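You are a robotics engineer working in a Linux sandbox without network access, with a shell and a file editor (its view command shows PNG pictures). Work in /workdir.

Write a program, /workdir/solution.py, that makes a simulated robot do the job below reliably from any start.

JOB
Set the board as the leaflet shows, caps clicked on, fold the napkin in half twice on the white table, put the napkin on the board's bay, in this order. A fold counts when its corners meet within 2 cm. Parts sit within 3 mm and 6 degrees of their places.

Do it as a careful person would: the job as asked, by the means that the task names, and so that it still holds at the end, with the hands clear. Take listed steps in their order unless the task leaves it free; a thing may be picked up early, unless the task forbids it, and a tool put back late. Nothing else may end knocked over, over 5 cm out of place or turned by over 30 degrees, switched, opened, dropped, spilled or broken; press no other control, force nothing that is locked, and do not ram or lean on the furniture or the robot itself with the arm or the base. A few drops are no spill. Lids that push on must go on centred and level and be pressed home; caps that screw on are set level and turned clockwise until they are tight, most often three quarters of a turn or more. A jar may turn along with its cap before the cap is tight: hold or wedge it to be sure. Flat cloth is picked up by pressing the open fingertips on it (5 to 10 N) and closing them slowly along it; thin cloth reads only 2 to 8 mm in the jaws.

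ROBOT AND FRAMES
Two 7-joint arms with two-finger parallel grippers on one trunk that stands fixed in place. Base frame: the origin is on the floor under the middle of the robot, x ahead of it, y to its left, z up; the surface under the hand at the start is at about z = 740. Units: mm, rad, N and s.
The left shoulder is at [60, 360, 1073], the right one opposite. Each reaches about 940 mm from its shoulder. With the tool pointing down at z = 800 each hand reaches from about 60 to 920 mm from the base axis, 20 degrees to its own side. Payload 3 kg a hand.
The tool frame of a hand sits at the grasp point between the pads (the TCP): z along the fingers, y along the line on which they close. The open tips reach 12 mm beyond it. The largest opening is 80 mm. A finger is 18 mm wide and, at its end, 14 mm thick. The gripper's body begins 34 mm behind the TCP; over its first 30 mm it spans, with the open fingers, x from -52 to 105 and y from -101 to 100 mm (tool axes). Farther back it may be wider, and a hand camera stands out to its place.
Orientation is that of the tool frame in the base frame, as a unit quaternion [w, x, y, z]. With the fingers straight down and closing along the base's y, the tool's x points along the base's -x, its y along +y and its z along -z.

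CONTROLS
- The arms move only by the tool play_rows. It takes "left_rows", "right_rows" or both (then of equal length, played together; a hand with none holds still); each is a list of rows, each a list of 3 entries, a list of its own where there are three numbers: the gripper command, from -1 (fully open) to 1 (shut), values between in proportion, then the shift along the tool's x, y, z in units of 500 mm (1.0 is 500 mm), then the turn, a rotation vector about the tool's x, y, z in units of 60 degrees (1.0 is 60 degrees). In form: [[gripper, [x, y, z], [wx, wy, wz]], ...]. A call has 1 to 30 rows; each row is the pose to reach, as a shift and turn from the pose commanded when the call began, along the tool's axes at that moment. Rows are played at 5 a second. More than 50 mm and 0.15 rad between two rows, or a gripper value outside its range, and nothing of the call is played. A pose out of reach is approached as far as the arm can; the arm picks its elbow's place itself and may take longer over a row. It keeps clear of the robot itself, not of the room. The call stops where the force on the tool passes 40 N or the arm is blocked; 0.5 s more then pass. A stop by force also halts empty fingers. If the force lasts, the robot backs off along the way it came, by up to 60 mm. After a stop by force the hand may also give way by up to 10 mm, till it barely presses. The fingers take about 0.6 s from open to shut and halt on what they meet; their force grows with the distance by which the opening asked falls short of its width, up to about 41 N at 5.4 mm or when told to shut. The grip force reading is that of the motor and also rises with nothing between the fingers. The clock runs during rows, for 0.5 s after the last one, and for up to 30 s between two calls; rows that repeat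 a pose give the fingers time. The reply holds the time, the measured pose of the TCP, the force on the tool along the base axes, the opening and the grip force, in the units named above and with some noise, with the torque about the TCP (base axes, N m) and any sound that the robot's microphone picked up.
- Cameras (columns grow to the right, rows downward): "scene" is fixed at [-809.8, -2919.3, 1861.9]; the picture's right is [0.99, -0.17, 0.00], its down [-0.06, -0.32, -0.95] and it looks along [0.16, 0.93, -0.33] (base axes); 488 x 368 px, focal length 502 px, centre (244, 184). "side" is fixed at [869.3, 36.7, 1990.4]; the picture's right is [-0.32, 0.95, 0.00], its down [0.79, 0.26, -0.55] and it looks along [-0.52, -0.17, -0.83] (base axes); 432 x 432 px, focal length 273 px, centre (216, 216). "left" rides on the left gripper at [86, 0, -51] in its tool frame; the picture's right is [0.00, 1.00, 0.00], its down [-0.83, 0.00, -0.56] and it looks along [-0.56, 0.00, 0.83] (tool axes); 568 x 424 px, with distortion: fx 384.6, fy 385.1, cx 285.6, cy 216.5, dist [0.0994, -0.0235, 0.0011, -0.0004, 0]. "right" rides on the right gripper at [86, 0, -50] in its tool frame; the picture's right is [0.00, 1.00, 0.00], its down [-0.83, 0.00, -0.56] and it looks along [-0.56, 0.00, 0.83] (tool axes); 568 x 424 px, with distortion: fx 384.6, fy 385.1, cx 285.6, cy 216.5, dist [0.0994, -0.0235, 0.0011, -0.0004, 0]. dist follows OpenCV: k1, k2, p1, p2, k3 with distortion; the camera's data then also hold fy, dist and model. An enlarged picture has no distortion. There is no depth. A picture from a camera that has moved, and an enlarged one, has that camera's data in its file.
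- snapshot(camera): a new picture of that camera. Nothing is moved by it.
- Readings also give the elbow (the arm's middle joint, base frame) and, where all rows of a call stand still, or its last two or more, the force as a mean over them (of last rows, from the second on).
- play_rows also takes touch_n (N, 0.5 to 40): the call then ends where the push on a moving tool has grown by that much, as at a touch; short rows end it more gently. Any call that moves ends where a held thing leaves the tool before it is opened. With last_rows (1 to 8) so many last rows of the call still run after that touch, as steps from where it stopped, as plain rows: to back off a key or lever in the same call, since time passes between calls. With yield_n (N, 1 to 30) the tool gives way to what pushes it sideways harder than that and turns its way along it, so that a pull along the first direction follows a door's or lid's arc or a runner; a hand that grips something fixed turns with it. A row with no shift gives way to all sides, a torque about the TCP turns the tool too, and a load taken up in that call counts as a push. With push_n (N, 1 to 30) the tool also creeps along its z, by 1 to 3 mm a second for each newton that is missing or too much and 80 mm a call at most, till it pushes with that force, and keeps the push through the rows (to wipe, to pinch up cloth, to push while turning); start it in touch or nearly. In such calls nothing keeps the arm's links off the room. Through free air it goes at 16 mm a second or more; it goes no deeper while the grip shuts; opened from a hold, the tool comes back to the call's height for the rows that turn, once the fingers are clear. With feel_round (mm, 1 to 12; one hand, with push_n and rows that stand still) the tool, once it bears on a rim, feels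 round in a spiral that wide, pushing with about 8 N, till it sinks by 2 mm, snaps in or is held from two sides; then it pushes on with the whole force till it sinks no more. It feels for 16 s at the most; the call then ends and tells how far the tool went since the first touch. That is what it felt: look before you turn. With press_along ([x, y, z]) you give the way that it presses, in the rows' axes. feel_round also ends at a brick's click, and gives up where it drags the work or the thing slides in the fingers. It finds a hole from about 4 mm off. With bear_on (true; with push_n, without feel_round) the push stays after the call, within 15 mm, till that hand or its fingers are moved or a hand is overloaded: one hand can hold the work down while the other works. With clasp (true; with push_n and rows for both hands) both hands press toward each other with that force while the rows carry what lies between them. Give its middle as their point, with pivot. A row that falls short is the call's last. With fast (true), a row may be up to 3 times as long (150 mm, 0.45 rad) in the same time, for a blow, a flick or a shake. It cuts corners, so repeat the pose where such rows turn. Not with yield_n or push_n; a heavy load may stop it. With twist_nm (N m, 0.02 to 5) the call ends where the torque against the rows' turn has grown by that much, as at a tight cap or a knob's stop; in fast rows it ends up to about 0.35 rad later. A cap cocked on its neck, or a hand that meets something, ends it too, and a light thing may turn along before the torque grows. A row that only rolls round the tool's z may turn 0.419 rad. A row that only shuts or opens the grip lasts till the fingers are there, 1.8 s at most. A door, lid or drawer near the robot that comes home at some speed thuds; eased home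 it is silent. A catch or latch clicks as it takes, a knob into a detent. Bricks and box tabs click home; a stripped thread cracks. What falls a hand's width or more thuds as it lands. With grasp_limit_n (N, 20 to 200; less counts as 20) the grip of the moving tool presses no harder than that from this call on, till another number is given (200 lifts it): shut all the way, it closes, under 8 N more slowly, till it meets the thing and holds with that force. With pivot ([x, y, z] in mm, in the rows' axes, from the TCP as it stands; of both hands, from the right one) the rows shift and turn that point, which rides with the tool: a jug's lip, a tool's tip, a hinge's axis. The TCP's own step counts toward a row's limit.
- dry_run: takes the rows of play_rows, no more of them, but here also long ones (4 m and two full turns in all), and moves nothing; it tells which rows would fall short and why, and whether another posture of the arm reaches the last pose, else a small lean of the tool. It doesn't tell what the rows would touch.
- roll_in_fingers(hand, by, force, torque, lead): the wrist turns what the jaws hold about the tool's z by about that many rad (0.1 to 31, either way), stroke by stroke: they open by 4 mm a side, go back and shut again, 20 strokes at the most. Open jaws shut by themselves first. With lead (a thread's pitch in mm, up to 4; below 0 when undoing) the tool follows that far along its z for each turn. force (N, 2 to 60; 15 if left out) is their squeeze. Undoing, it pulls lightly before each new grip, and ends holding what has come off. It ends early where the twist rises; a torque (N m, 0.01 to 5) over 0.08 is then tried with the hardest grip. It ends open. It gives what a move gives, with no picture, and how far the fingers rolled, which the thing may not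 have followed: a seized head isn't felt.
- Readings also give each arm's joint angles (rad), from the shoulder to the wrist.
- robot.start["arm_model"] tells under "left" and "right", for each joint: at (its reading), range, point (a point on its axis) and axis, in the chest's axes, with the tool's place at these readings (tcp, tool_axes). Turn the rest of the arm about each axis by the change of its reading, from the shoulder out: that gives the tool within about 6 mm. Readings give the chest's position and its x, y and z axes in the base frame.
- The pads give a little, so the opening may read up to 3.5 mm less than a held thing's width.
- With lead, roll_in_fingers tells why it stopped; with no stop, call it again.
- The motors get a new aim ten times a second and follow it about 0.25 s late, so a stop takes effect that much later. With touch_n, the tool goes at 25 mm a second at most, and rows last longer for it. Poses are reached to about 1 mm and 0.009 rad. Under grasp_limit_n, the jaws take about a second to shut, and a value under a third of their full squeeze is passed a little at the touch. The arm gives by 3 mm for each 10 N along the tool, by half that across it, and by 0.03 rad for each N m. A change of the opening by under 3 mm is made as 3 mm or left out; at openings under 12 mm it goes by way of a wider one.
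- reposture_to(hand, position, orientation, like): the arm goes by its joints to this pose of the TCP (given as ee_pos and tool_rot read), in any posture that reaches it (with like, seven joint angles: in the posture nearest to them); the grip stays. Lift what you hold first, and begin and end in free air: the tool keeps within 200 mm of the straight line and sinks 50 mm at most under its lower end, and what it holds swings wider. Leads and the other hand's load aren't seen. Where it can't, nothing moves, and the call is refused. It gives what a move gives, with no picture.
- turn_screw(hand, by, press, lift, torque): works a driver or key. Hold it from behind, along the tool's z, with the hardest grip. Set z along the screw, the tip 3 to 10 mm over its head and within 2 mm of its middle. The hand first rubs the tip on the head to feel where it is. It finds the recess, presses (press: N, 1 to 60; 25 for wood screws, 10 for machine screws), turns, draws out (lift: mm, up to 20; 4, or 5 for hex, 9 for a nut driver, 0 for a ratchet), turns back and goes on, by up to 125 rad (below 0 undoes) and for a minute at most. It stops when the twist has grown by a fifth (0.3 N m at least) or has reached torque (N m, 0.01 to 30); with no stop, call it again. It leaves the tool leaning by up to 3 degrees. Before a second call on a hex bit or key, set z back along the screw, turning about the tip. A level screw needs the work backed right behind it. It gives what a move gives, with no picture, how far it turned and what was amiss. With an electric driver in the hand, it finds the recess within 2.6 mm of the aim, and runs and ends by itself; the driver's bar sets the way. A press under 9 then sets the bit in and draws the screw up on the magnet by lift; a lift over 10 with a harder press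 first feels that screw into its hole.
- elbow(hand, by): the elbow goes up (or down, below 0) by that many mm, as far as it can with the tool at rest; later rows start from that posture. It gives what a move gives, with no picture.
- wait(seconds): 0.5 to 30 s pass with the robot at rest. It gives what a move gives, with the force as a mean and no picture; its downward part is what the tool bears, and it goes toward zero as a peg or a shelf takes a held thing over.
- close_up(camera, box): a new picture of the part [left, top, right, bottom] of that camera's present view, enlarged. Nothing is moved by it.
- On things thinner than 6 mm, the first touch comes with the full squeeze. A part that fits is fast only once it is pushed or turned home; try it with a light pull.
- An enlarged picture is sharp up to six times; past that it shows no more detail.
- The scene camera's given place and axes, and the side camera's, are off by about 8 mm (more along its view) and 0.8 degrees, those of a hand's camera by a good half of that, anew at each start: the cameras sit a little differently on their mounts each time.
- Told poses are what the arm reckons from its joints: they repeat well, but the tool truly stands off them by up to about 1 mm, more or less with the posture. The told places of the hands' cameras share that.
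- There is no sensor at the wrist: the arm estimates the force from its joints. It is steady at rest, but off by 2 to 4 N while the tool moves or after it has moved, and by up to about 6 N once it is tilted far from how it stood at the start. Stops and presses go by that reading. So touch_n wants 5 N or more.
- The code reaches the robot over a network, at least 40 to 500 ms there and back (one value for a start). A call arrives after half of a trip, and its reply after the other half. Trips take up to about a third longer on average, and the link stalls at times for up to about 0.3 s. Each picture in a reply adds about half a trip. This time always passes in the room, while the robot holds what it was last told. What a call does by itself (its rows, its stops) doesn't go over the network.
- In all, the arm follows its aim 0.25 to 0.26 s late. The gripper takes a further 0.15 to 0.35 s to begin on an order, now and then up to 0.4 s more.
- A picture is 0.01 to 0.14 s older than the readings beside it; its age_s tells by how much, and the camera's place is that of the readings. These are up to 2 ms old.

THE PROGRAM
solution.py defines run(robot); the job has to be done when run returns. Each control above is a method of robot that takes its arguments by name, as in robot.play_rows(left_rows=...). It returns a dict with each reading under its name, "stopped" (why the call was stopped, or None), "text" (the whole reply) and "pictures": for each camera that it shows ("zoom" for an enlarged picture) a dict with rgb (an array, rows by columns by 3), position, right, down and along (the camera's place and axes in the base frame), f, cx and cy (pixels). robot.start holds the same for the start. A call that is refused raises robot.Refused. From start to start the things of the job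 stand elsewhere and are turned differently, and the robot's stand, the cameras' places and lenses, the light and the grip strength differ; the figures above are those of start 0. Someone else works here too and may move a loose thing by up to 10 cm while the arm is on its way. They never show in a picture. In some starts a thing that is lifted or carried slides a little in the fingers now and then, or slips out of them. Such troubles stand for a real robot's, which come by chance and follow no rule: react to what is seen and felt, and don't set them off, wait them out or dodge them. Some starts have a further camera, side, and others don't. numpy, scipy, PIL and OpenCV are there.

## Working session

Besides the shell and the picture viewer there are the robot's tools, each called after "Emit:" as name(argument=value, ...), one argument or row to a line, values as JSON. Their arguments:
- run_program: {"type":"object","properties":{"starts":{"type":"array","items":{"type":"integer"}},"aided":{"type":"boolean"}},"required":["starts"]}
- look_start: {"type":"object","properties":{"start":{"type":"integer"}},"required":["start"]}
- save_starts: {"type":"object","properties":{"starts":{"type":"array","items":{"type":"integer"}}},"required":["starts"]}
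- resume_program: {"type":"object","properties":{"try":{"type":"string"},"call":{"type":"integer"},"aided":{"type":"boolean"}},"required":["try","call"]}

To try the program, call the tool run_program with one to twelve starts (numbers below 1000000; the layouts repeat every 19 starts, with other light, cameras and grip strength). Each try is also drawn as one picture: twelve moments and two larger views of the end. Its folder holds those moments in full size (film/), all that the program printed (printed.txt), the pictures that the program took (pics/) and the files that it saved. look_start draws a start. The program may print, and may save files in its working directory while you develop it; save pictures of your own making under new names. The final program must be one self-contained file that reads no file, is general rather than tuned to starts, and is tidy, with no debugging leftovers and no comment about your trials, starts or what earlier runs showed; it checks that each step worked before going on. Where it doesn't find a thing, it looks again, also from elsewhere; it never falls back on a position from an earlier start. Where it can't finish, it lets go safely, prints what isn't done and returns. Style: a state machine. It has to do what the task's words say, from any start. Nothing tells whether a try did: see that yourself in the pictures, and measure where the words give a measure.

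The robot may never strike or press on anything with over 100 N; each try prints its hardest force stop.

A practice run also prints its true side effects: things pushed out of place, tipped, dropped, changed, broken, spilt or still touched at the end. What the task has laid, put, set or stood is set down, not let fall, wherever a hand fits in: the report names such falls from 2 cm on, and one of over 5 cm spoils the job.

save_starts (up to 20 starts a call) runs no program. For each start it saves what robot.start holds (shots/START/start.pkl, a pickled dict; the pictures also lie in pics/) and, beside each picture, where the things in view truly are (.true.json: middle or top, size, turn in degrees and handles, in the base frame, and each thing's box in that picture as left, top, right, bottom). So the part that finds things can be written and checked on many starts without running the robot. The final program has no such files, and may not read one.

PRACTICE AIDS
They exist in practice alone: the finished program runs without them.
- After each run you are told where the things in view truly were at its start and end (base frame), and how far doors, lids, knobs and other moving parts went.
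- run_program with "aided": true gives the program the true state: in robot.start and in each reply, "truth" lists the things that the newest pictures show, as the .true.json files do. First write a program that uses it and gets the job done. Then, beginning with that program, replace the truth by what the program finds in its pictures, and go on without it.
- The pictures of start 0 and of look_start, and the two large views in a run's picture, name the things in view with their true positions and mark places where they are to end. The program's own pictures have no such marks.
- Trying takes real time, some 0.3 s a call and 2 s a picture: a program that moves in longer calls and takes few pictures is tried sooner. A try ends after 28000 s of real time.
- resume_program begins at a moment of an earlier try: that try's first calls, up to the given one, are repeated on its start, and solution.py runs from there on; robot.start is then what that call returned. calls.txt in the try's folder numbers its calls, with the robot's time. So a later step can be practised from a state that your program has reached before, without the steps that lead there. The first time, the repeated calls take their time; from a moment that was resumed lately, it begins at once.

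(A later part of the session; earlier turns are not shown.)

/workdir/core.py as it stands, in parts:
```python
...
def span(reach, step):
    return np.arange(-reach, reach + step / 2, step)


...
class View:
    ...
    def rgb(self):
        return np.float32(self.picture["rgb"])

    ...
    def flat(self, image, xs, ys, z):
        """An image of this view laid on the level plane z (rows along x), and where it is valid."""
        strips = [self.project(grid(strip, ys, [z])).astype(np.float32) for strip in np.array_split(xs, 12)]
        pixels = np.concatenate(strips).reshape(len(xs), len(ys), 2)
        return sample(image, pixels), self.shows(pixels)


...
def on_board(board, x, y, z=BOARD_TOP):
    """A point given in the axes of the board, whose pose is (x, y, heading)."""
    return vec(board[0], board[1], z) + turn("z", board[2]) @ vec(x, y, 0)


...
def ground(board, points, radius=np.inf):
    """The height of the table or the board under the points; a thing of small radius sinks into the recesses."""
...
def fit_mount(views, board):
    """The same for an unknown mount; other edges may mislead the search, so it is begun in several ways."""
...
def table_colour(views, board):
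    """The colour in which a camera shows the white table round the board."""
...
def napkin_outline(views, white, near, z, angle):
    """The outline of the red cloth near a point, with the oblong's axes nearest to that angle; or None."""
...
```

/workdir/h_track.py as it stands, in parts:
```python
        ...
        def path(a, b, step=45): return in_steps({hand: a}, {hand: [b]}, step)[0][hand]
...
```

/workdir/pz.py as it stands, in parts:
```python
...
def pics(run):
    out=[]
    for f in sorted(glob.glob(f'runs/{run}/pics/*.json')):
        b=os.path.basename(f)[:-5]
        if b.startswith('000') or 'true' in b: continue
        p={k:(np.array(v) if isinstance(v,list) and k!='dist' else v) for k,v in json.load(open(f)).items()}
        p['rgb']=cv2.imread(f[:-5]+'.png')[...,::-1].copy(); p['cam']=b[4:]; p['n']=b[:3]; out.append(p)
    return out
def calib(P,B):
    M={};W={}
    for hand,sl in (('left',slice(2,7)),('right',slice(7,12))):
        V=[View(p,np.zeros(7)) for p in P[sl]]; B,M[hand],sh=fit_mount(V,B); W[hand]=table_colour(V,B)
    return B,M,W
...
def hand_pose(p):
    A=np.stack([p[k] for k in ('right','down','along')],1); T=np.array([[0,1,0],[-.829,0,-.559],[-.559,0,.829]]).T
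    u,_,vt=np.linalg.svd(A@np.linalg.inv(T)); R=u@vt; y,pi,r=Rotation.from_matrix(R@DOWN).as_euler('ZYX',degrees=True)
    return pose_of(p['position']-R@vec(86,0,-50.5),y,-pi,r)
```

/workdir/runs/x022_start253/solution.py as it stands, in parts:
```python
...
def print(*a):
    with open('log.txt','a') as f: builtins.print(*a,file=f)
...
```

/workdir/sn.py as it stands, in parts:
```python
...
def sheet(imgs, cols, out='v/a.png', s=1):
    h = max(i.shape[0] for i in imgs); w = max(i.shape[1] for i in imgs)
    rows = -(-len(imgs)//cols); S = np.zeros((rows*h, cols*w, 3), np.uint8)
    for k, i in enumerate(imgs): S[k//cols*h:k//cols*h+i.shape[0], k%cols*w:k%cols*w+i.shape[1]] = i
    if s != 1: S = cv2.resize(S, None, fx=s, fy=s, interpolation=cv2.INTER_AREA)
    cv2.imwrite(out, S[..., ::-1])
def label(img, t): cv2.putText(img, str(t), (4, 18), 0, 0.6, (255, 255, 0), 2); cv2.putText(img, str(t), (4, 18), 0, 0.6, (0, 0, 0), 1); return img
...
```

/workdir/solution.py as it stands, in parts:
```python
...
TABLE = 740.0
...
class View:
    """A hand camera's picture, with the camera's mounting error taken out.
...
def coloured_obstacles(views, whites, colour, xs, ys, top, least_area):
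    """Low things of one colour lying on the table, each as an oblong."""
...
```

View /workdir/v/a.png

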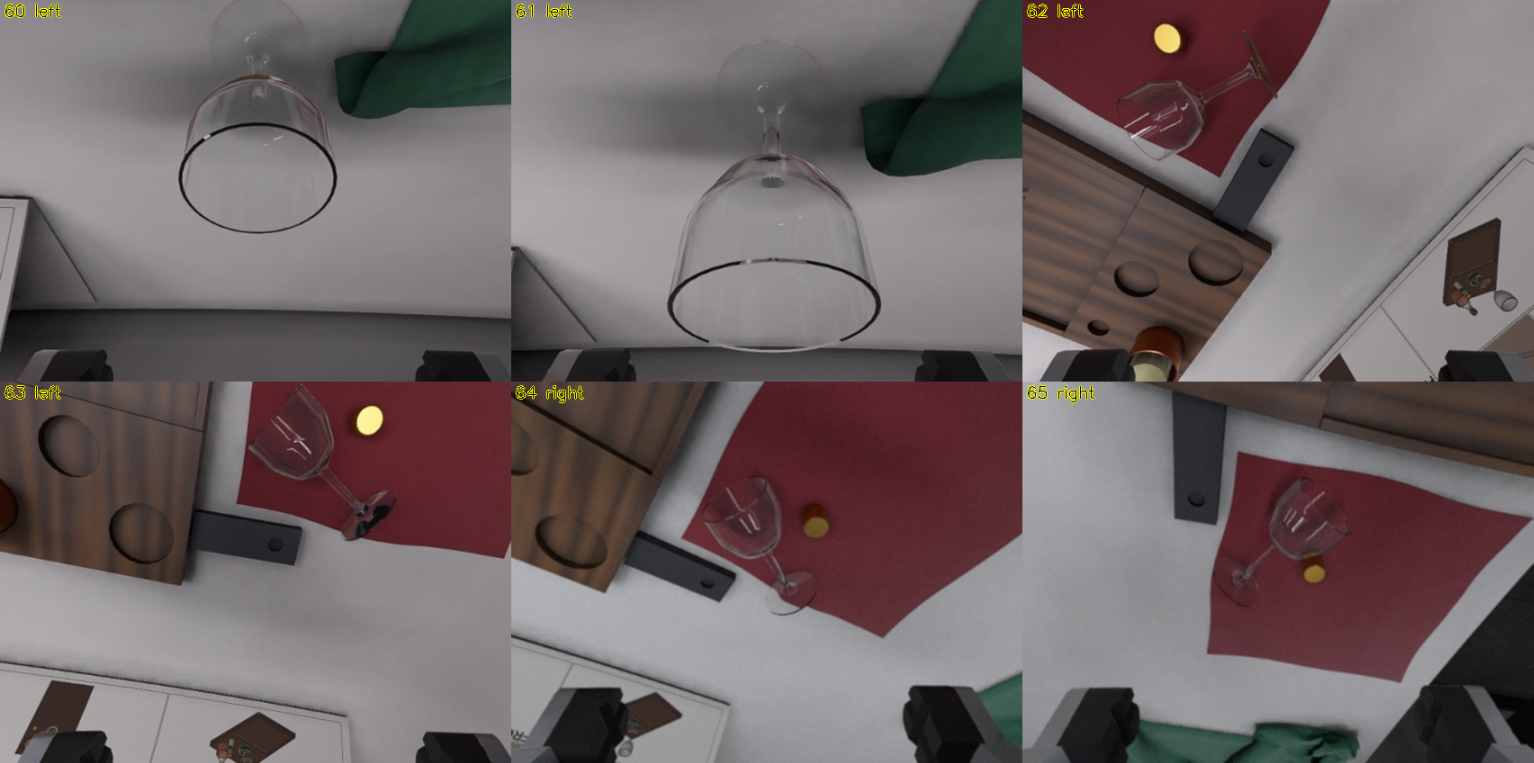

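```bash
cd /workdir; sed -n 328,346p runs/060_start1239/calls.txt; cat src/10_arms.py | sed -n 60,197p; sed -n 1,180p src/70_work.py
```

```text
328 651.9 s play_rows
329 653.2 s play_rows
330 655.0 s play_rows
331 661.3 s play_rows
332 662.5 s play_rows
333 662.7 s snapshot
334 666.2 s play_rows
335 667.3 s play_rows
336 667.6 s snapshot
337 680.9 s dry_run
338 684.3 s play_rows
339 685.4 s play_rows
340 685.6 s snapshot
341 687.4 s play_rows
342 688.8 s play_rows
343 689.0 s snapshot
344 691.8 s play_rows
345 694.2 s play_rows
346 696.4 s play_rows
    """The pose, drawn back towards the shoulder as far as the arm's length demands."""
    return shifted(pose, -1.1 * max(0.0, stretch(hand, pose) - STRETCH[1]) * level(arm_heading(hand, pose)))


def camera_pose(point, height, yaw, tilt):
    """The pose in which the hand's camera looks at a point from that height over it."""
    eye = point + height * (UP - np.tan(np.radians(CAMERA_SLANT + tilt - 4)) * level(yaw))
    return pose_of(eye - axes_of(pose_of(eye, yaw, tilt)) @ CAMERA, yaw, tilt)


def nearer_hand(point):
    return "left" if point[1] > 0 else "right"


def free_yaws(hand, point):
    return arm_heading(hand, point) + np.arange(*YAW_RANGE[hand], 5)


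def in_steps(starts, paths, step, swing=7.5):
    """Cut paths of equally many poses into equally many rows; also tells each row's goal."""
    fine, goals, last = {hand: [] for hand in paths}, [], dict(starts)
    for i in range(len(next(iter(paths.values())))):
        changes = {hand: path[i] - last[hand] for hand, path in paths.items()}
        count = int(np.ceil(max(max(norm(c[:3]) / step, norm(c[3:]) / swing, 0.1) for c in changes.values())))
        for hand, change in changes.items():
            fine[hand] += [last[hand] + change * (k + 1) / count for k in range(count)]
            last[hand] = paths[hand][i]
        goals += [i] * count
    return fine, goals


class Arms:
    """The robot's controls in terms of poses."""

    def __init__(self, robot):
        self.robot = robot
        self.reading = robot.start
        self.yaws = {hand: 0.0 for hand in HANDS}
        self.openings = {hand: OPEN for hand in HANDS}
        self.clicked = False

    def pose(self, hand):
        w, x, y, z = self.reading[f"{hand}_tool_rot"]
        axes = Rotation.from_quat([x, y, z, w]).as_matrix()
        yaw, pitch, roll = Rotation.from_matrix(axes @ DOWN).as_euler("ZYX", degrees=True)
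        self.yaws[hand] += (yaw - self.yaws[hand] + 180) % 360 - 180
        return pose_of(self.reading[f"{hand}_ee_pos"], self.yaws[hand], -pitch, roll)

    def width(self, hand):
        return self.reading[f"{hand}_grip_width"]

    def squeeze(self, hand):
        return self.reading[f"{hand}_gripper_force"]

    def twist(self, hand):
        """How far the upper arm or the forearm is turned; they drift, and in the end run out of range."""
        joints = self.reading[f"{hand}_joint angles"]
        return max(abs(joints[2]), abs(joints[4]))

    def untwist(self, hand, pose):
        """Go to a pose by the joints, into the arm's plain posture."""
        x, y, z, w = Rotation.from_matrix(axes_of(pose)).as_quat().tolist()
        self.reading = self.robot.reposture_to(hand=hand, position=pose[:3].tolist(), orientation=[w, x, y, z],
                                               like=[0, -0.3, 0, 2.5, 0, 1, 0])
        self.yaws[hand] = pose[3]

    def rows(self, hand, poses, openings=None):
        now = self.pose(hand)
        axes = axes_of(now)
        openings = [self.openings[hand]] * len(poses) if openings is None else openings
        return [[float(1 - 2 * opening / OPEN), (axes.T @ (pose[:3] - now[:3]) / 500).tolist(),
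                 (Rotation.from_matrix(axes.T @ axes_of(pose)).as_rotvec() / np.radians(60)).tolist()]
                for pose, opening in zip(poses, openings)]

    def play(self, rows, **options):
        """Play rows for some hands; returns why they stopped, or an empty text."""
        self.reading = self.robot.play_rows(**{f"{hand}_rows": r for hand, r in rows.items()}, **options)
        self.clicked |= any(sound in str(self.reading.get("heard")) for sound in ("snap", "click"))
        return self.reading["stopped"] or ""

    def follow(self, paths, step=45.0, cloth=False, **options):
        """Move the hands through their lists of poses together; returns whether a touch ended it."""
        for _ in range(40):
            fine, goals = in_steps({hand: self.pose(hand) for hand in paths}, paths, step)
            count = min(len(goals), 24)
            stop = self.play({hand: self.rows(hand, poses[:count]) for hand, poses in fine.items()}, **options)
            if "left the tool" in stop:
                if not cloth:
                    raise Dropped("it slipped out of the fingers")
                hand = next(iter(paths))
                count = int(np.argmin(norm(np.array(fine[hand][:count])[:, :3] - self.pose(hand)[:3]))) + 1
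            elif "passed its limit" in stop or "blocked" in stop:
                raise Failed(f"the arm met something ({stop})")
            elif stop:
                return True
            elif "out of reach" in self.reading["text"]:
                for hand, poses in fine.items():
                    miss = self.pose(hand) - poses[count - 1]
                    if norm(miss[:3]) > 8 or norm(miss[3:]) > 5:
                        raise Failed(f"the {hand} hand cannot reach its goal")
            if count == len(goals):
                return False
            paths = {hand: path[goals[count]:] for hand, path in paths.items()}
        raise Failed("the move does not come to its end")

    def move(self, hand, *poses, **options):
        return self.follow({hand: poses}, **options)

    def grip(self, hands, *openings, **options):
        """Open or shut the fingers through the given openings, with the hands at rest."""
        hands = [hands] if isinstance(hands, str) else hands
        rows = [[float(1 - 2 * opening / OPEN), [0, 0, 0], [0, 0, 0]] for opening in openings]
        self.openings.update({hand: openings[-1] for hand in hands})
        return self.play({hand: rows for hand in hands}, **options)

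    def grip_pushing(self, hands, force, *openings):
        """The same while pushing down; it is taken up again where a jolt has stopped it."""
        for _ in range(4):
            if "passed its limit" not in self.grip(hands, *openings, push_n=force, grasp_limit_n=200):
                return

    def settle(self, hand):
        self.grip(hand, *[self.openings[hand]] * 2)

    def shift(self, hand, shift, **options):
        return self.move(hand, shifted(self.pose(hand), shift), **options)

    def can_follow(self, hand, poses):
        coarse = in_steps({hand: self.pose(hand)}, {hand: poses}, 400, 80)[0][hand]
        try:
            return "short" not in self.robot.dry_run(**{f"{hand}_rows": self.rows(hand, coarse)})["text"]
        except self.robot.Refused:
            return False

    def picture(self, hand):
        return self.robot.snapshot(camera=hand)["pictures"][hand]


# ---------------------------------------------------------------- the workplace

class Workplace:
    """What is known of the table, and the states that find it out. A state returns the next state."""

    def __init__(self, robot):
        self.arms = Arms(robot)
        self.mounts = {hand: np.zeros(7) for hand in HANDS}
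        self.whites = {}
        self.board = None
        self.surveyed = False
        self.overviews = []     # the hands and their views from which the things on the table are found
        self.fixed = []         # what stands about and is no part of the job
        self.places = {}        # where each part is known to be
        self.lost = {}          # where each missing part was last
        self.home = []          # the parts that are in their places
        self.napkin = None
        self.tries = Counter()

    def seat_of(self, part):
        """Where the part belongs."""
        if not part.host:
            return Place(on_board(self.board, *RECESSES[part.name][:2], part.seat_z), UP)
        foot = self.seat_of(PARTS[part.host]).foot
        if part.host in self.home:
            foot = foot + (self.places[part.host].foot - foot) * (1.0 if part.click_force else 0.5)
        return Place(vec(*foot[:2], part.seat_z), UP)

    def obstacles(self, without=None, seated=()):
        """All that is in the way, or will be once some more parts are seated."""
        found = [Obstacle(vec(0, 0), TABLE, radius=5000, caution=0.5)] + self.fixed
        if self.board is not None:
            found += board_obstacles(self.board)
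        if self.napkin:
            found.append(Obstacle(self.napkin.middle, TABLE + 35, self.napkin.size / 2, self.napkin.angle))
        for name, place in (self.places | {part.name: self.seat_of(part) for part in seated}).items():
            if name != without:
                found += part_obstacles(PARTS[name], place)
        return found + [Obstacle(point, BOARD_TOP + PARTS[name].height, radius=130)
                        for name, point in self.lost.items() if name != without and name not in self.places]

    def park(self, hand):
        arms, goal = self.arms, PARKED[hand]
        if norm(arms.pose(hand)[:2] - goal[:2]) > 30:
            way = route(hand, arms.pose(hand), goal, hand_points(OPEN), self.obstacles(), 0)
            way = [within_reach(hand, pose) for pose in way]
            if arms.twist(hand) < 1.4 or arms.can_follow(hand, way):
                arms.move(hand, *way)
            else:
                heights = [at_height(arms.pose(hand), z) for z in np.arange(goal[2], TABLE + 190, -25)]
                arms.move(hand, next((pose for pose in heights if arms.can_follow(hand, [pose])), heights[-1]))
                arms.untwist(hand, goal)
        if arms.twist(hand) > 0.7:
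            arms.untwist(hand, goal)

    def make_room(self, hand):
        """Get the other hand out of the way, and this arm out of a twisted posture."""
        self.park(other(hand))
        if self.arms.twist(hand) > 1.4:
            self.park(hand)

    def travel(self, hand, goal):
        """Take the empty hand up as far as need be, across, and down to the goal."""
        self.make_room(hand)
        self.arms.openings[hand] = OPEN
        way = route(hand, self.arms.pose(hand), goal, hand_points(OPEN), self.obstacles(), 0)
        self.arms.move(hand, *[within_reach(hand, pose) for pose in way + [goal]])

    def view(self, hand):
        return View(self.arms.picture(hand), self.mounts[hand])

    def look_from(self, hand, pose):
        self.travel(hand, pose)
        self.arms.settle(hand)
        return self.view(hand)

    def look(self, hand, point, height, yaw=0.0, tilt=-25):
        """A picture of a point of the table from that height, with the nearest tilt that the arm can reach."""
        poses = [camera_pose(vec(*point[:2], TABLE), height, yaw, angle) for angle in range(-25, 26, 5)]
        return self.look_from(hand, min(poses, key=lambda pose: strain(hand, pose, 30) + abs(pose[4] - tilt) / 100))

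    def find_board(self):
        arms = self.arms
        for hand in HANDS:
            arms.move(hand, at_height(arms.pose(hand), max(arms.pose(hand)[2], 1060)))
        arms.follow({hand: [at_height(PARKED[hand], 1080)] for hand in HANDS})
        self.overviews = []
        for points in ([(450, -150), (690, -100)], [(450, 200), (690, 200)], [(450, -450), (690, -450)]):
            for point in points:
                self.overviews.append((nearer_hand(point), self.look(nearer_hand(point), point, 440)))
            views = [view for _, view in self.overviews]
            rough, score = search_board(views)
            if score > 0.35 and fit_mount(views[-2:], rough)[2] > 0.5:
                self.board = rough
                return self.calibrate
        raise Failed("the board is not to be seen")

    def calibrate(self):
        """Find how each hand's camera sits, from pictures of the board taken from all round."""
        for hand, side in (("left", 1), ("right", -1)):
            middle = on_board(self.board, -30, 40 * side, TABLE + 190)
            views = [self.look(hand, on_board(self.board, -60, 30 * side), 380)]
            for angle in (-130, -40, 50):
                views.append(self.look_from(hand, pose_of(middle, arm_heading(hand, middle) + side * angle)))
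            views.append(self.look(hand, on_board(self.board, 70, 0), 290))
            board, mount, share = fit_mount(views, self.board)
            if share < 0.55:
                raise Failed(f"the {hand} camera does not agree with the board")
            self.board, self.mounts[hand] = board, mount
            self.whites[hand] = table_colour(views, board)
            self.overviews += [(hand, view) for view in views]
        for hand, view in self.overviews:
            view.remount(self.mounts[hand])
        return self.survey

    def search_area(self):
        return self.board[0] + np.arange(-230, 400, 1.5), self.board[1] + np.arange(-255, 640, 1.5)

    def survey(self):
        """Find the loose parts and what else stands on the table."""
        hands, views = [], []
        for name in self.home:
            self.places[name] = self.seat_of(PARTS[name])
        rounds = [[("right", -70, -120), ("right", 160, -120), ("right", 190, 60),
                   ("left", 180, 220), ("left", 160, 440), ("left", -70, 320)],
                  [("left", 60, 330), ("left", 280, 330), ("left", -100, 500), ("left", 250, 560),
                   ("right", 40, -220), ("right", 280, -200), ("right", -160, -220)]]
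        for stops, height in zip(rounds, (420, 370)):
            for hand, x, y in stops:
                hands.append(hand)
                views.append(self.look(hand, on_board(self.board, x, y), height))
                self.overviews.append((hand, views[-1]))
            if all([self.spot(part) for part in PARTS.values() if part.name not in self.home]):
                break
        whites = [self.whites[hand] for hand in hands]
        xs, ys = self.search_area()
        foot, spare = leaflet_foot(views, self.board), 6
        if foot is None:
            farthest = [p.foot[0] + 45 for p in self.places.values() if abs(p.foot[1] - self.board[1] - 25) < 200]
            foot, spare = vec(max([self.board[0] + 200, *farthest]), self.board[1] + 55, 0), 55
        bottles = Obstacle(on_board(self.board, 0, -800), TABLE + 108, (600, 490), self.board[2])
        neighbour = leaflet_obstacle(vec(*on_board(self.board, 295, -520)[:2], 0), 5)
        self.fixed = [leaflet_obstacle(foot, spare), neighbour, bottles]
        self.fixed += coloured_obstacles(views, whites, "green", xs, ys, TABLE + 35, 3000)
        self.fixed += coloured_obstacles(views, whites, "black", xs[xs > self.board[0] - 190],
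                                         ys[ys > self.board[1] + 110], TABLE + 12, 2000)
        self.surveyed = True
        return self.choose

    def spot(self, part):
        """Note where a loose part stands: where a picture shows its colours and most pictures its contour."""
        hints, found = [], []
        for hand, view in self.overviews:
            if view.eye[2] > TABLE + 330:
                hints += [(score, foot) for score, foot in sightings(view, self.whites[hand], part, *self.search_area())
                          if (abs(in_board_axes(self.board, foot)) > BOARD_HALF + 5).any()
                          and not self.taken(view, part, Place(foot, UP))]
        for score, foot in sorted(hints, key=lambda hint: -hint[0]):
            if len(found) < 8 and all(norm(foot - known) > 8 for _, known in found):
                ends = np.array([foot, foot + part.height * UP])
                fits = sorted((fit_place(view, part, foot, reach=3.6, finest=0.6)[1] for _, view in self.overviews
                               if view.shows(view.project(ends)).all()), reverse=True)
                found.append((np.sqrt(score) * np.mean(fits[:max(2, int(0.6 * len(fits)))] or 0), foot))
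        score, foot = max(found, key=lambda guess: guess[0], default=(0, None))
        if score > (0.1 if part.clear else 0.18):
            self.places[part.name] = Place(foot, UP)
        return part.name in self.places

    def taken(self, view, part, place):
        """Whether what shows at that place is the atomiser's gilt top rather than the cap."""
        if part.name != "cap" or "atomiser" not in self.places:
            return False
        top = self.places["atomiser"].point(68)
        return norm(view.project(place.point(part.height / 2)) - view.project(top)) < 16 * view.scale(top)

    def lose(self, part, near):
        self.places.pop(part.name, None)
        self.lost[part.name] = near
```

```bash
cd /workdir; grep -n "snapshot" runs/060_start1239/calls.txt | sed -n 56,66p; grep -h -A12 '"mb holder' shots/4/*side*.true.json shots/4/pics/*.true.json 2>/dev/null | head -30; grep -i holder all_truth.txt | head -5; grep -n -A6 '"glass"' src/40_parts.py | head -30; cat sn.py | head -30
```

```text
249:249 484.1 s snapshot
255:255 496.6 s snapshot
264:264 509.8 s snapshot
273:273 524.5 s snapshot
283:283 540.3 s snapshot
288:288 552.6 s snapshot
291:291 556.0 s snapshot
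300:300 575.5 s snapshot
303:303 580.4 s snapshot
307:307 603.6 s snapshot
310:310 608.4 s snapshot
    small holder [660.0, 104.0, 746.0] [100.0, 36.0, 12.0] -90.0
    small holder [710.0, 154.0, 746.0] [100.0, 36.0, 12.0] -90.0
    small holder [810.0, 204.0, 746.0] [100.0, 36.0, 12.0] -90.0
    small holder [760.0, 154.0, 746.0] [100.0, 36.0, 12.0] -90.0
    small holder [717.0, 124.0, 746.0] [100.0, 36.0, 12.0] -83.0
90:    Part("glass", [(27, 0), (27, 2), (3.5, 8), (3.5, 55), (19, 65), (29, 87), (29, 112)],
91-         [(28.7, 112.2), (27.5, 112.2), (26.8, 1)], [], 93, clear=True),
92-    Part("dish", [(21.6, 0), (21.6, 6), (24, 27)], [(23.9, 27), (20.6, 0.6)], [("olive", 20, 13)], 24,
93-         skin=("steel",), slants=(7.0,)),
94-    Part("atomiser", [(10.3, 0), (10.3, 58), (7.5, 58.1), (7.5, 67), (5, 67.1), (5, 77)],
95-         [(10.3, 0), (10.3, 14.4), (10.3, 46.4), (10.3, 57.4), (7.5, 58.1), (7.5, 65.9), (5, 75.9)],
96-         [("gold", 70, 4), ("green", 54, 10)], 49),
# helpers for looking at snapshots of the real program
import pickle, glob, numpy as np, cv2, sys
from core import *
np.set_printoptions(suppress=True, precision=1, linewidth=220)
def snap(run, n):
    d = glob.glob(f'runs/{run}*')[0] if '_start' not in run else f'runs/{run}'
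    return pickle.load(open(f'{d}/snap{n:03d}.pkl', 'rb'))
def pic(o): return o['pictures'].get(o['cam']) or o['pictures']['zoom']
def view_of(o, mount=None): return View(pic(o), o['job']['mounts'][o['cam']] if mount is None else mount)
def dots(img, view, pts, col=(0,255,0), s=1):
    for p in view.project(pts):
        if abs(p).max() < 1e4: cv2.circle(img, (int((p[0]+.5)*s*16-8), int((p[1]+.5)*s*16-8)), 12, col, -1, cv2.LINE_AA, 4)
    return img
def canvas(view, s=1): return cv2.resize(np.uint8(view.rgb), None, fx=s, fy=s, interpolation=cv2.INTER_CUBIC)
def sheet(imgs, cols, out='v/a.png', s=1):
    h = max(i.shape[0] for i in imgs); w = max(i.shape[1] for i in imgs)
    rows = -(-len(imgs)//cols); S = np.zeros((rows*h, cols*w, 3), np.uint8)
    for k, i in enumerate(imgs): S[k//cols*h:k//cols*h+i.shape[0], k%cols*w:k%cols*w+i.shape[1]] = i
    if s != 1: S = cv2.resize(S, None, fx=s, fy=s, interpolation=cv2.INTER_AREA)
    cv2.imwrite(out, S[..., ::-1])
def label(img, t): cv2.putText(img, str(t), (4, 18), 0, 0.6, (255, 255, 0), 2); cv2.putText(img, str(t), (4, 18), 0, 0.6, (0, 0, 0), 1); return img
if __name__ == '__main__':
    run, cols, s = sys.argv[1], int(sys.argv[2]), float(sys.argv[3])
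    sheet([label(pic(snap(run, int(n)))['rgb'].copy(), n) for n in sys.argv[4:]], cols, s=s)
```

```bash
cd /workdir; sed -n 310,326p runs/060_start1239/calls.txt; cat > t54.py <<'E'
from pz import *
import solution as S
run='060_start1239'
P=pics(run)
print([ (i,p['n'],p['cam']) for i,p in enumerate(P[:19])])
B=np.array([615,-110,0.])
B,M,W=calib(P,B)
print(B)
views=[View(p,M[p['cam']]) for p in P[12:18]]
whites=[W[p['cam']] for p in P[12:18]]
xs,ys=B[0] + np.arange(-230, 400, 1.5), B[1] + np.arange(-255, 640, 1.5)
print(coloured_obstacles(views, whites, "black", xs[xs > B[0] - 190], ys[ys > B[1] + 110], TABLE + 12, 2000))
print(coloured_obstacles(views, whites, "green", xs, ys, TABLE + 35, 3000))
for i in (60,61,62,63): print(i,hand_pose(P[i]))
E
python t54.py; grep -n "black" src/*.py
```

```text
310 608.4 s snapshot
311 622.0 s dry_run
312 625.2 s play_rows
313 626.4 s play_rows
314 626.6 s snapshot
315 628.5 s play_rows
316 629.9 s play_rows
317 630.1 s snapshot
318 633.0 s play_rows
319 635.0 s play_rows
320 638.5 s play_rows
321 643.2 s play_rows
322 644.3 s play_rows
323 644.6 s snapshot
324 646.7 s play_rows
325 647.9 s play_rows
326 649.1 s play_rows
[(0, '007', 'right'), (1, '010', 'right'), (2, '017', 'left'), (3, '022', 'left'), (4, '026', 'left'), (5, '030', 'left'), (6, '033', 'left'), (7, '038', 'right'), (8, '043', 'right'), (9, '047', 'right'), (10, '051', 'right'), (11, '055', 'right'), (12, '058', 'right'), (13, '062', 'right'), (14, '065', 'right'), (15, '071', 'left'), (16, '074', 'left'), (17, '078', 'left'), (18, '083', 'left')]
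[ 614.  -110.4   -0. ]
[Obstacle(middle=array([760.5, 155.8]), top=752.0, half=(np.float64(51.749996185302734), np.float64(19.5)), angle=90.0, radius=0.0, caution=1.0, slope=0.0)]
[Obstacle(middle=array([638.1, 477.2]), top=775.0, half=(np.float64(184.73248291015625), np.float64(52.70653533935547)), angle=1.7252548933029175, radius=0.0, caution=1.0, slope=0.0)]
60 [793.6 382.6 921.2   1.9  14.   -0.1]
61 [792.1 380.9 873.8   1.5  14.3   0.1]
62 [ 731.5   93.1 1004.7  -58.7   -9.7   -0. ]
63 [ 710.8   46.5 1005.2   11.1  -10.     0.1]
src/40_parts.py:11:    "black": [((-60, 300), (0, 0.22), (0, 0.55))],
src/70_work.py:145:        self.fixed += coloured_obstacles(views, whites, "black", xs[xs > self.board[0] - 190],
```

```bash
cd /workdir; sed -n 286,301p runs/060_start1239/calls.txt
```

```text
286 551.3 s play_rows
287 552.4 s play_rows
288 552.6 s snapshot
289 554.4 s play_rows
290 555.7 s play_rows
291 556.0 s snapshot
292 558.6 s play_rows
293 560.7 s play_rows
294 563.1 s play_rows
295 567.9 s play_rows
296 569.5 s play_rows
297 571.2 s play_rows
298 574.1 s play_rows
299 575.2 s play_rows
300 575.5 s snapshot
301 579.0 s play_rows
```

```bash
cd /workdir; cat > t55.py <<'E'
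from pz import *
run=sys.argv[1]
P=pics(run)
B=np.array([float(sys.argv[2]),float(sys.argv[3]),0.])
B,M,W=calib(P,B)
out=[]
for i,(cx,cy) in zip(map(int,sys.argv[4:]),[(-20,290),(-20,240),(-62,250),(-62,0)]):
    v=View(P[i],M['left'])
    c=on_board(B,cx,cy)
    o=napkin_outline([v],W['left'],c,ground(B,c)+3,0)
    print(i,o.middle,o.angle,o.size,o.area)
    xs,ys=o.middle[0]+span(145,0.4),o.middle[1]+span(145,0.4)
    img=np.stack([v.flat(np.float32(v.rgb[...,k]),xs,ys,ground(B,c)+3)[0] for k in range(3)],-1)
    img=np.uint8(np.clip((img-20)*2.2,0,255))
    out.append(label(img.copy(),i))
sheet(out,2,s=1)
E
python t55.py 060_start1252 515 -210 76 78 80 82
```

```text
76 [482.6  74.3 740. ] -1.5724258422851562 [134.  267.3] 31860.0
78 [484.6   5.5 740. ] -3.7313995361328125 [136.8 137.8] 16371.0
80 [452.1  38.4 740. ] -45.0 [136.8 136.8] 16454.0
82 [ 467.3 -212.2  740. ] 41.12873840332031 [134.3 142. ] 15789.0
```

View /workdir/v/a.png

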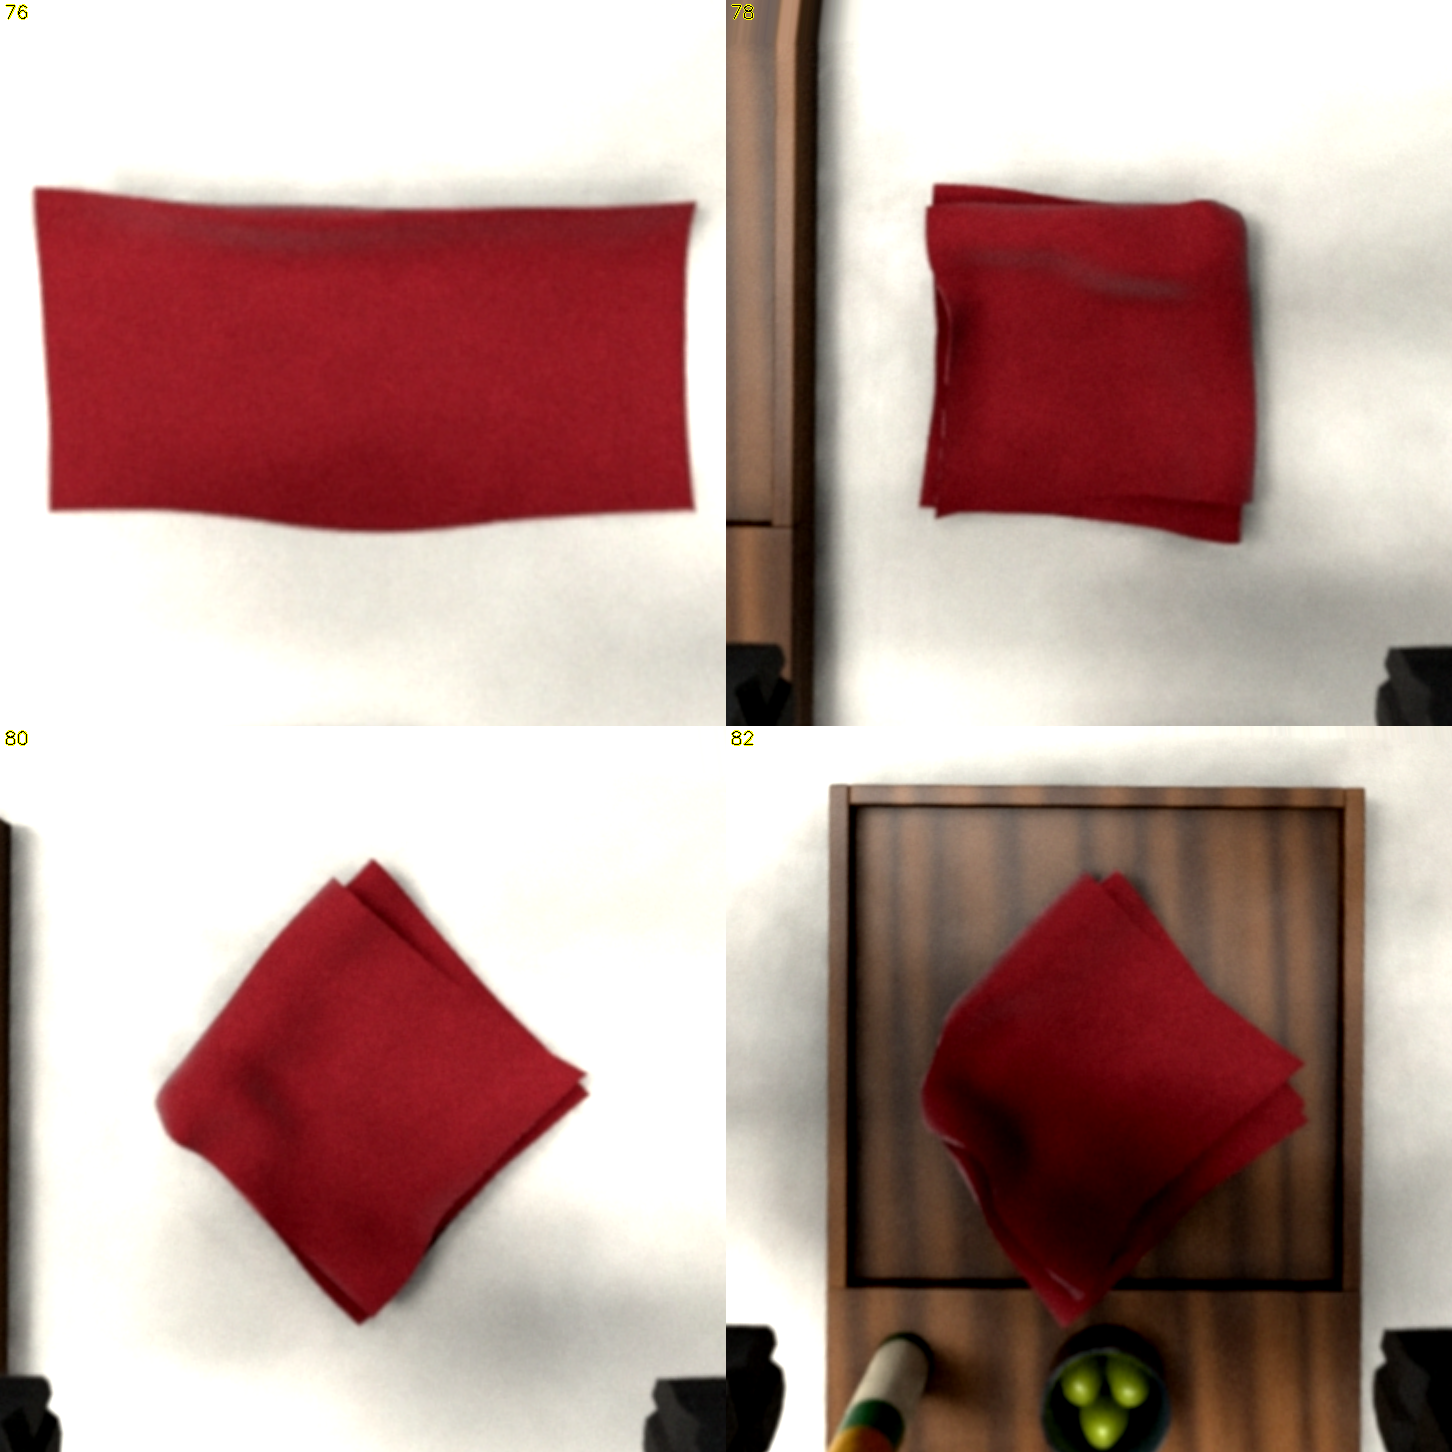

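```bash
cd /workdir; cat > t56.py <<'E'
from pz import *
from multiprocessing import Pool
BS={0:(515,-160),1:(565,-110),2:(565,-210),3:(665,-60),4:(615,-110),5:(565,-160),6:(565,-210),7:(465,-210),8:(615,-160),9:(615,-110),10:(615,-160),11:(515,-160),12:(565,-10),13:(565,-210),14:(565,-110),15:(615,-160),16:(465,-160),17:(515,-210),18:(615,-60)}
def one(d):
    run=os.path.basename(d); st=int(run.split('start')[1])
    P=pics(run); B=np.array([*BS[st%19],0.])
    try:
        V=[View(p,np.zeros(7)) for p in P[2:7]]; B,M,sh=fit_mount(V,B); W=table_colour(V,B)
        L=[p for p in P if p['cam']=='left']
        out=[]
        for p,(cx,cy) in ((L[-3],(-62,250)),(L[-1],(-62,0))):
            v=View(p,M); c=on_board(B,cx,cy)
            xs,ys=c[0]+span(105,0.72),c[1]+span(105,0.72)
            img=np.stack([v.flat(np.float32(v.rgb[...,k]),xs,ys,ground(B,c)+3)[0] for k in range(3)],-1)
            g=np.median(img[120:170,120:170,0])
            out.append(label(np.uint8(np.clip(img*190/g,0,255)).copy(),st))
        return out
    except Exception as e:
        print(run,e); return []
if __name__=='__main__':
    ds=sorted(glob.glob(f'runs/{sys.argv[1]}_start*'))
    with Pool(4) as p: R=p.map(one,ds)
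    sheet([i for r in R for i in r],6)
E
time python t56.py 060; cp v/a.png v/b.png; python t56.py 055
```

```text
real	0m12.528s
user	0m23.459s
sys	0m0.528s
```

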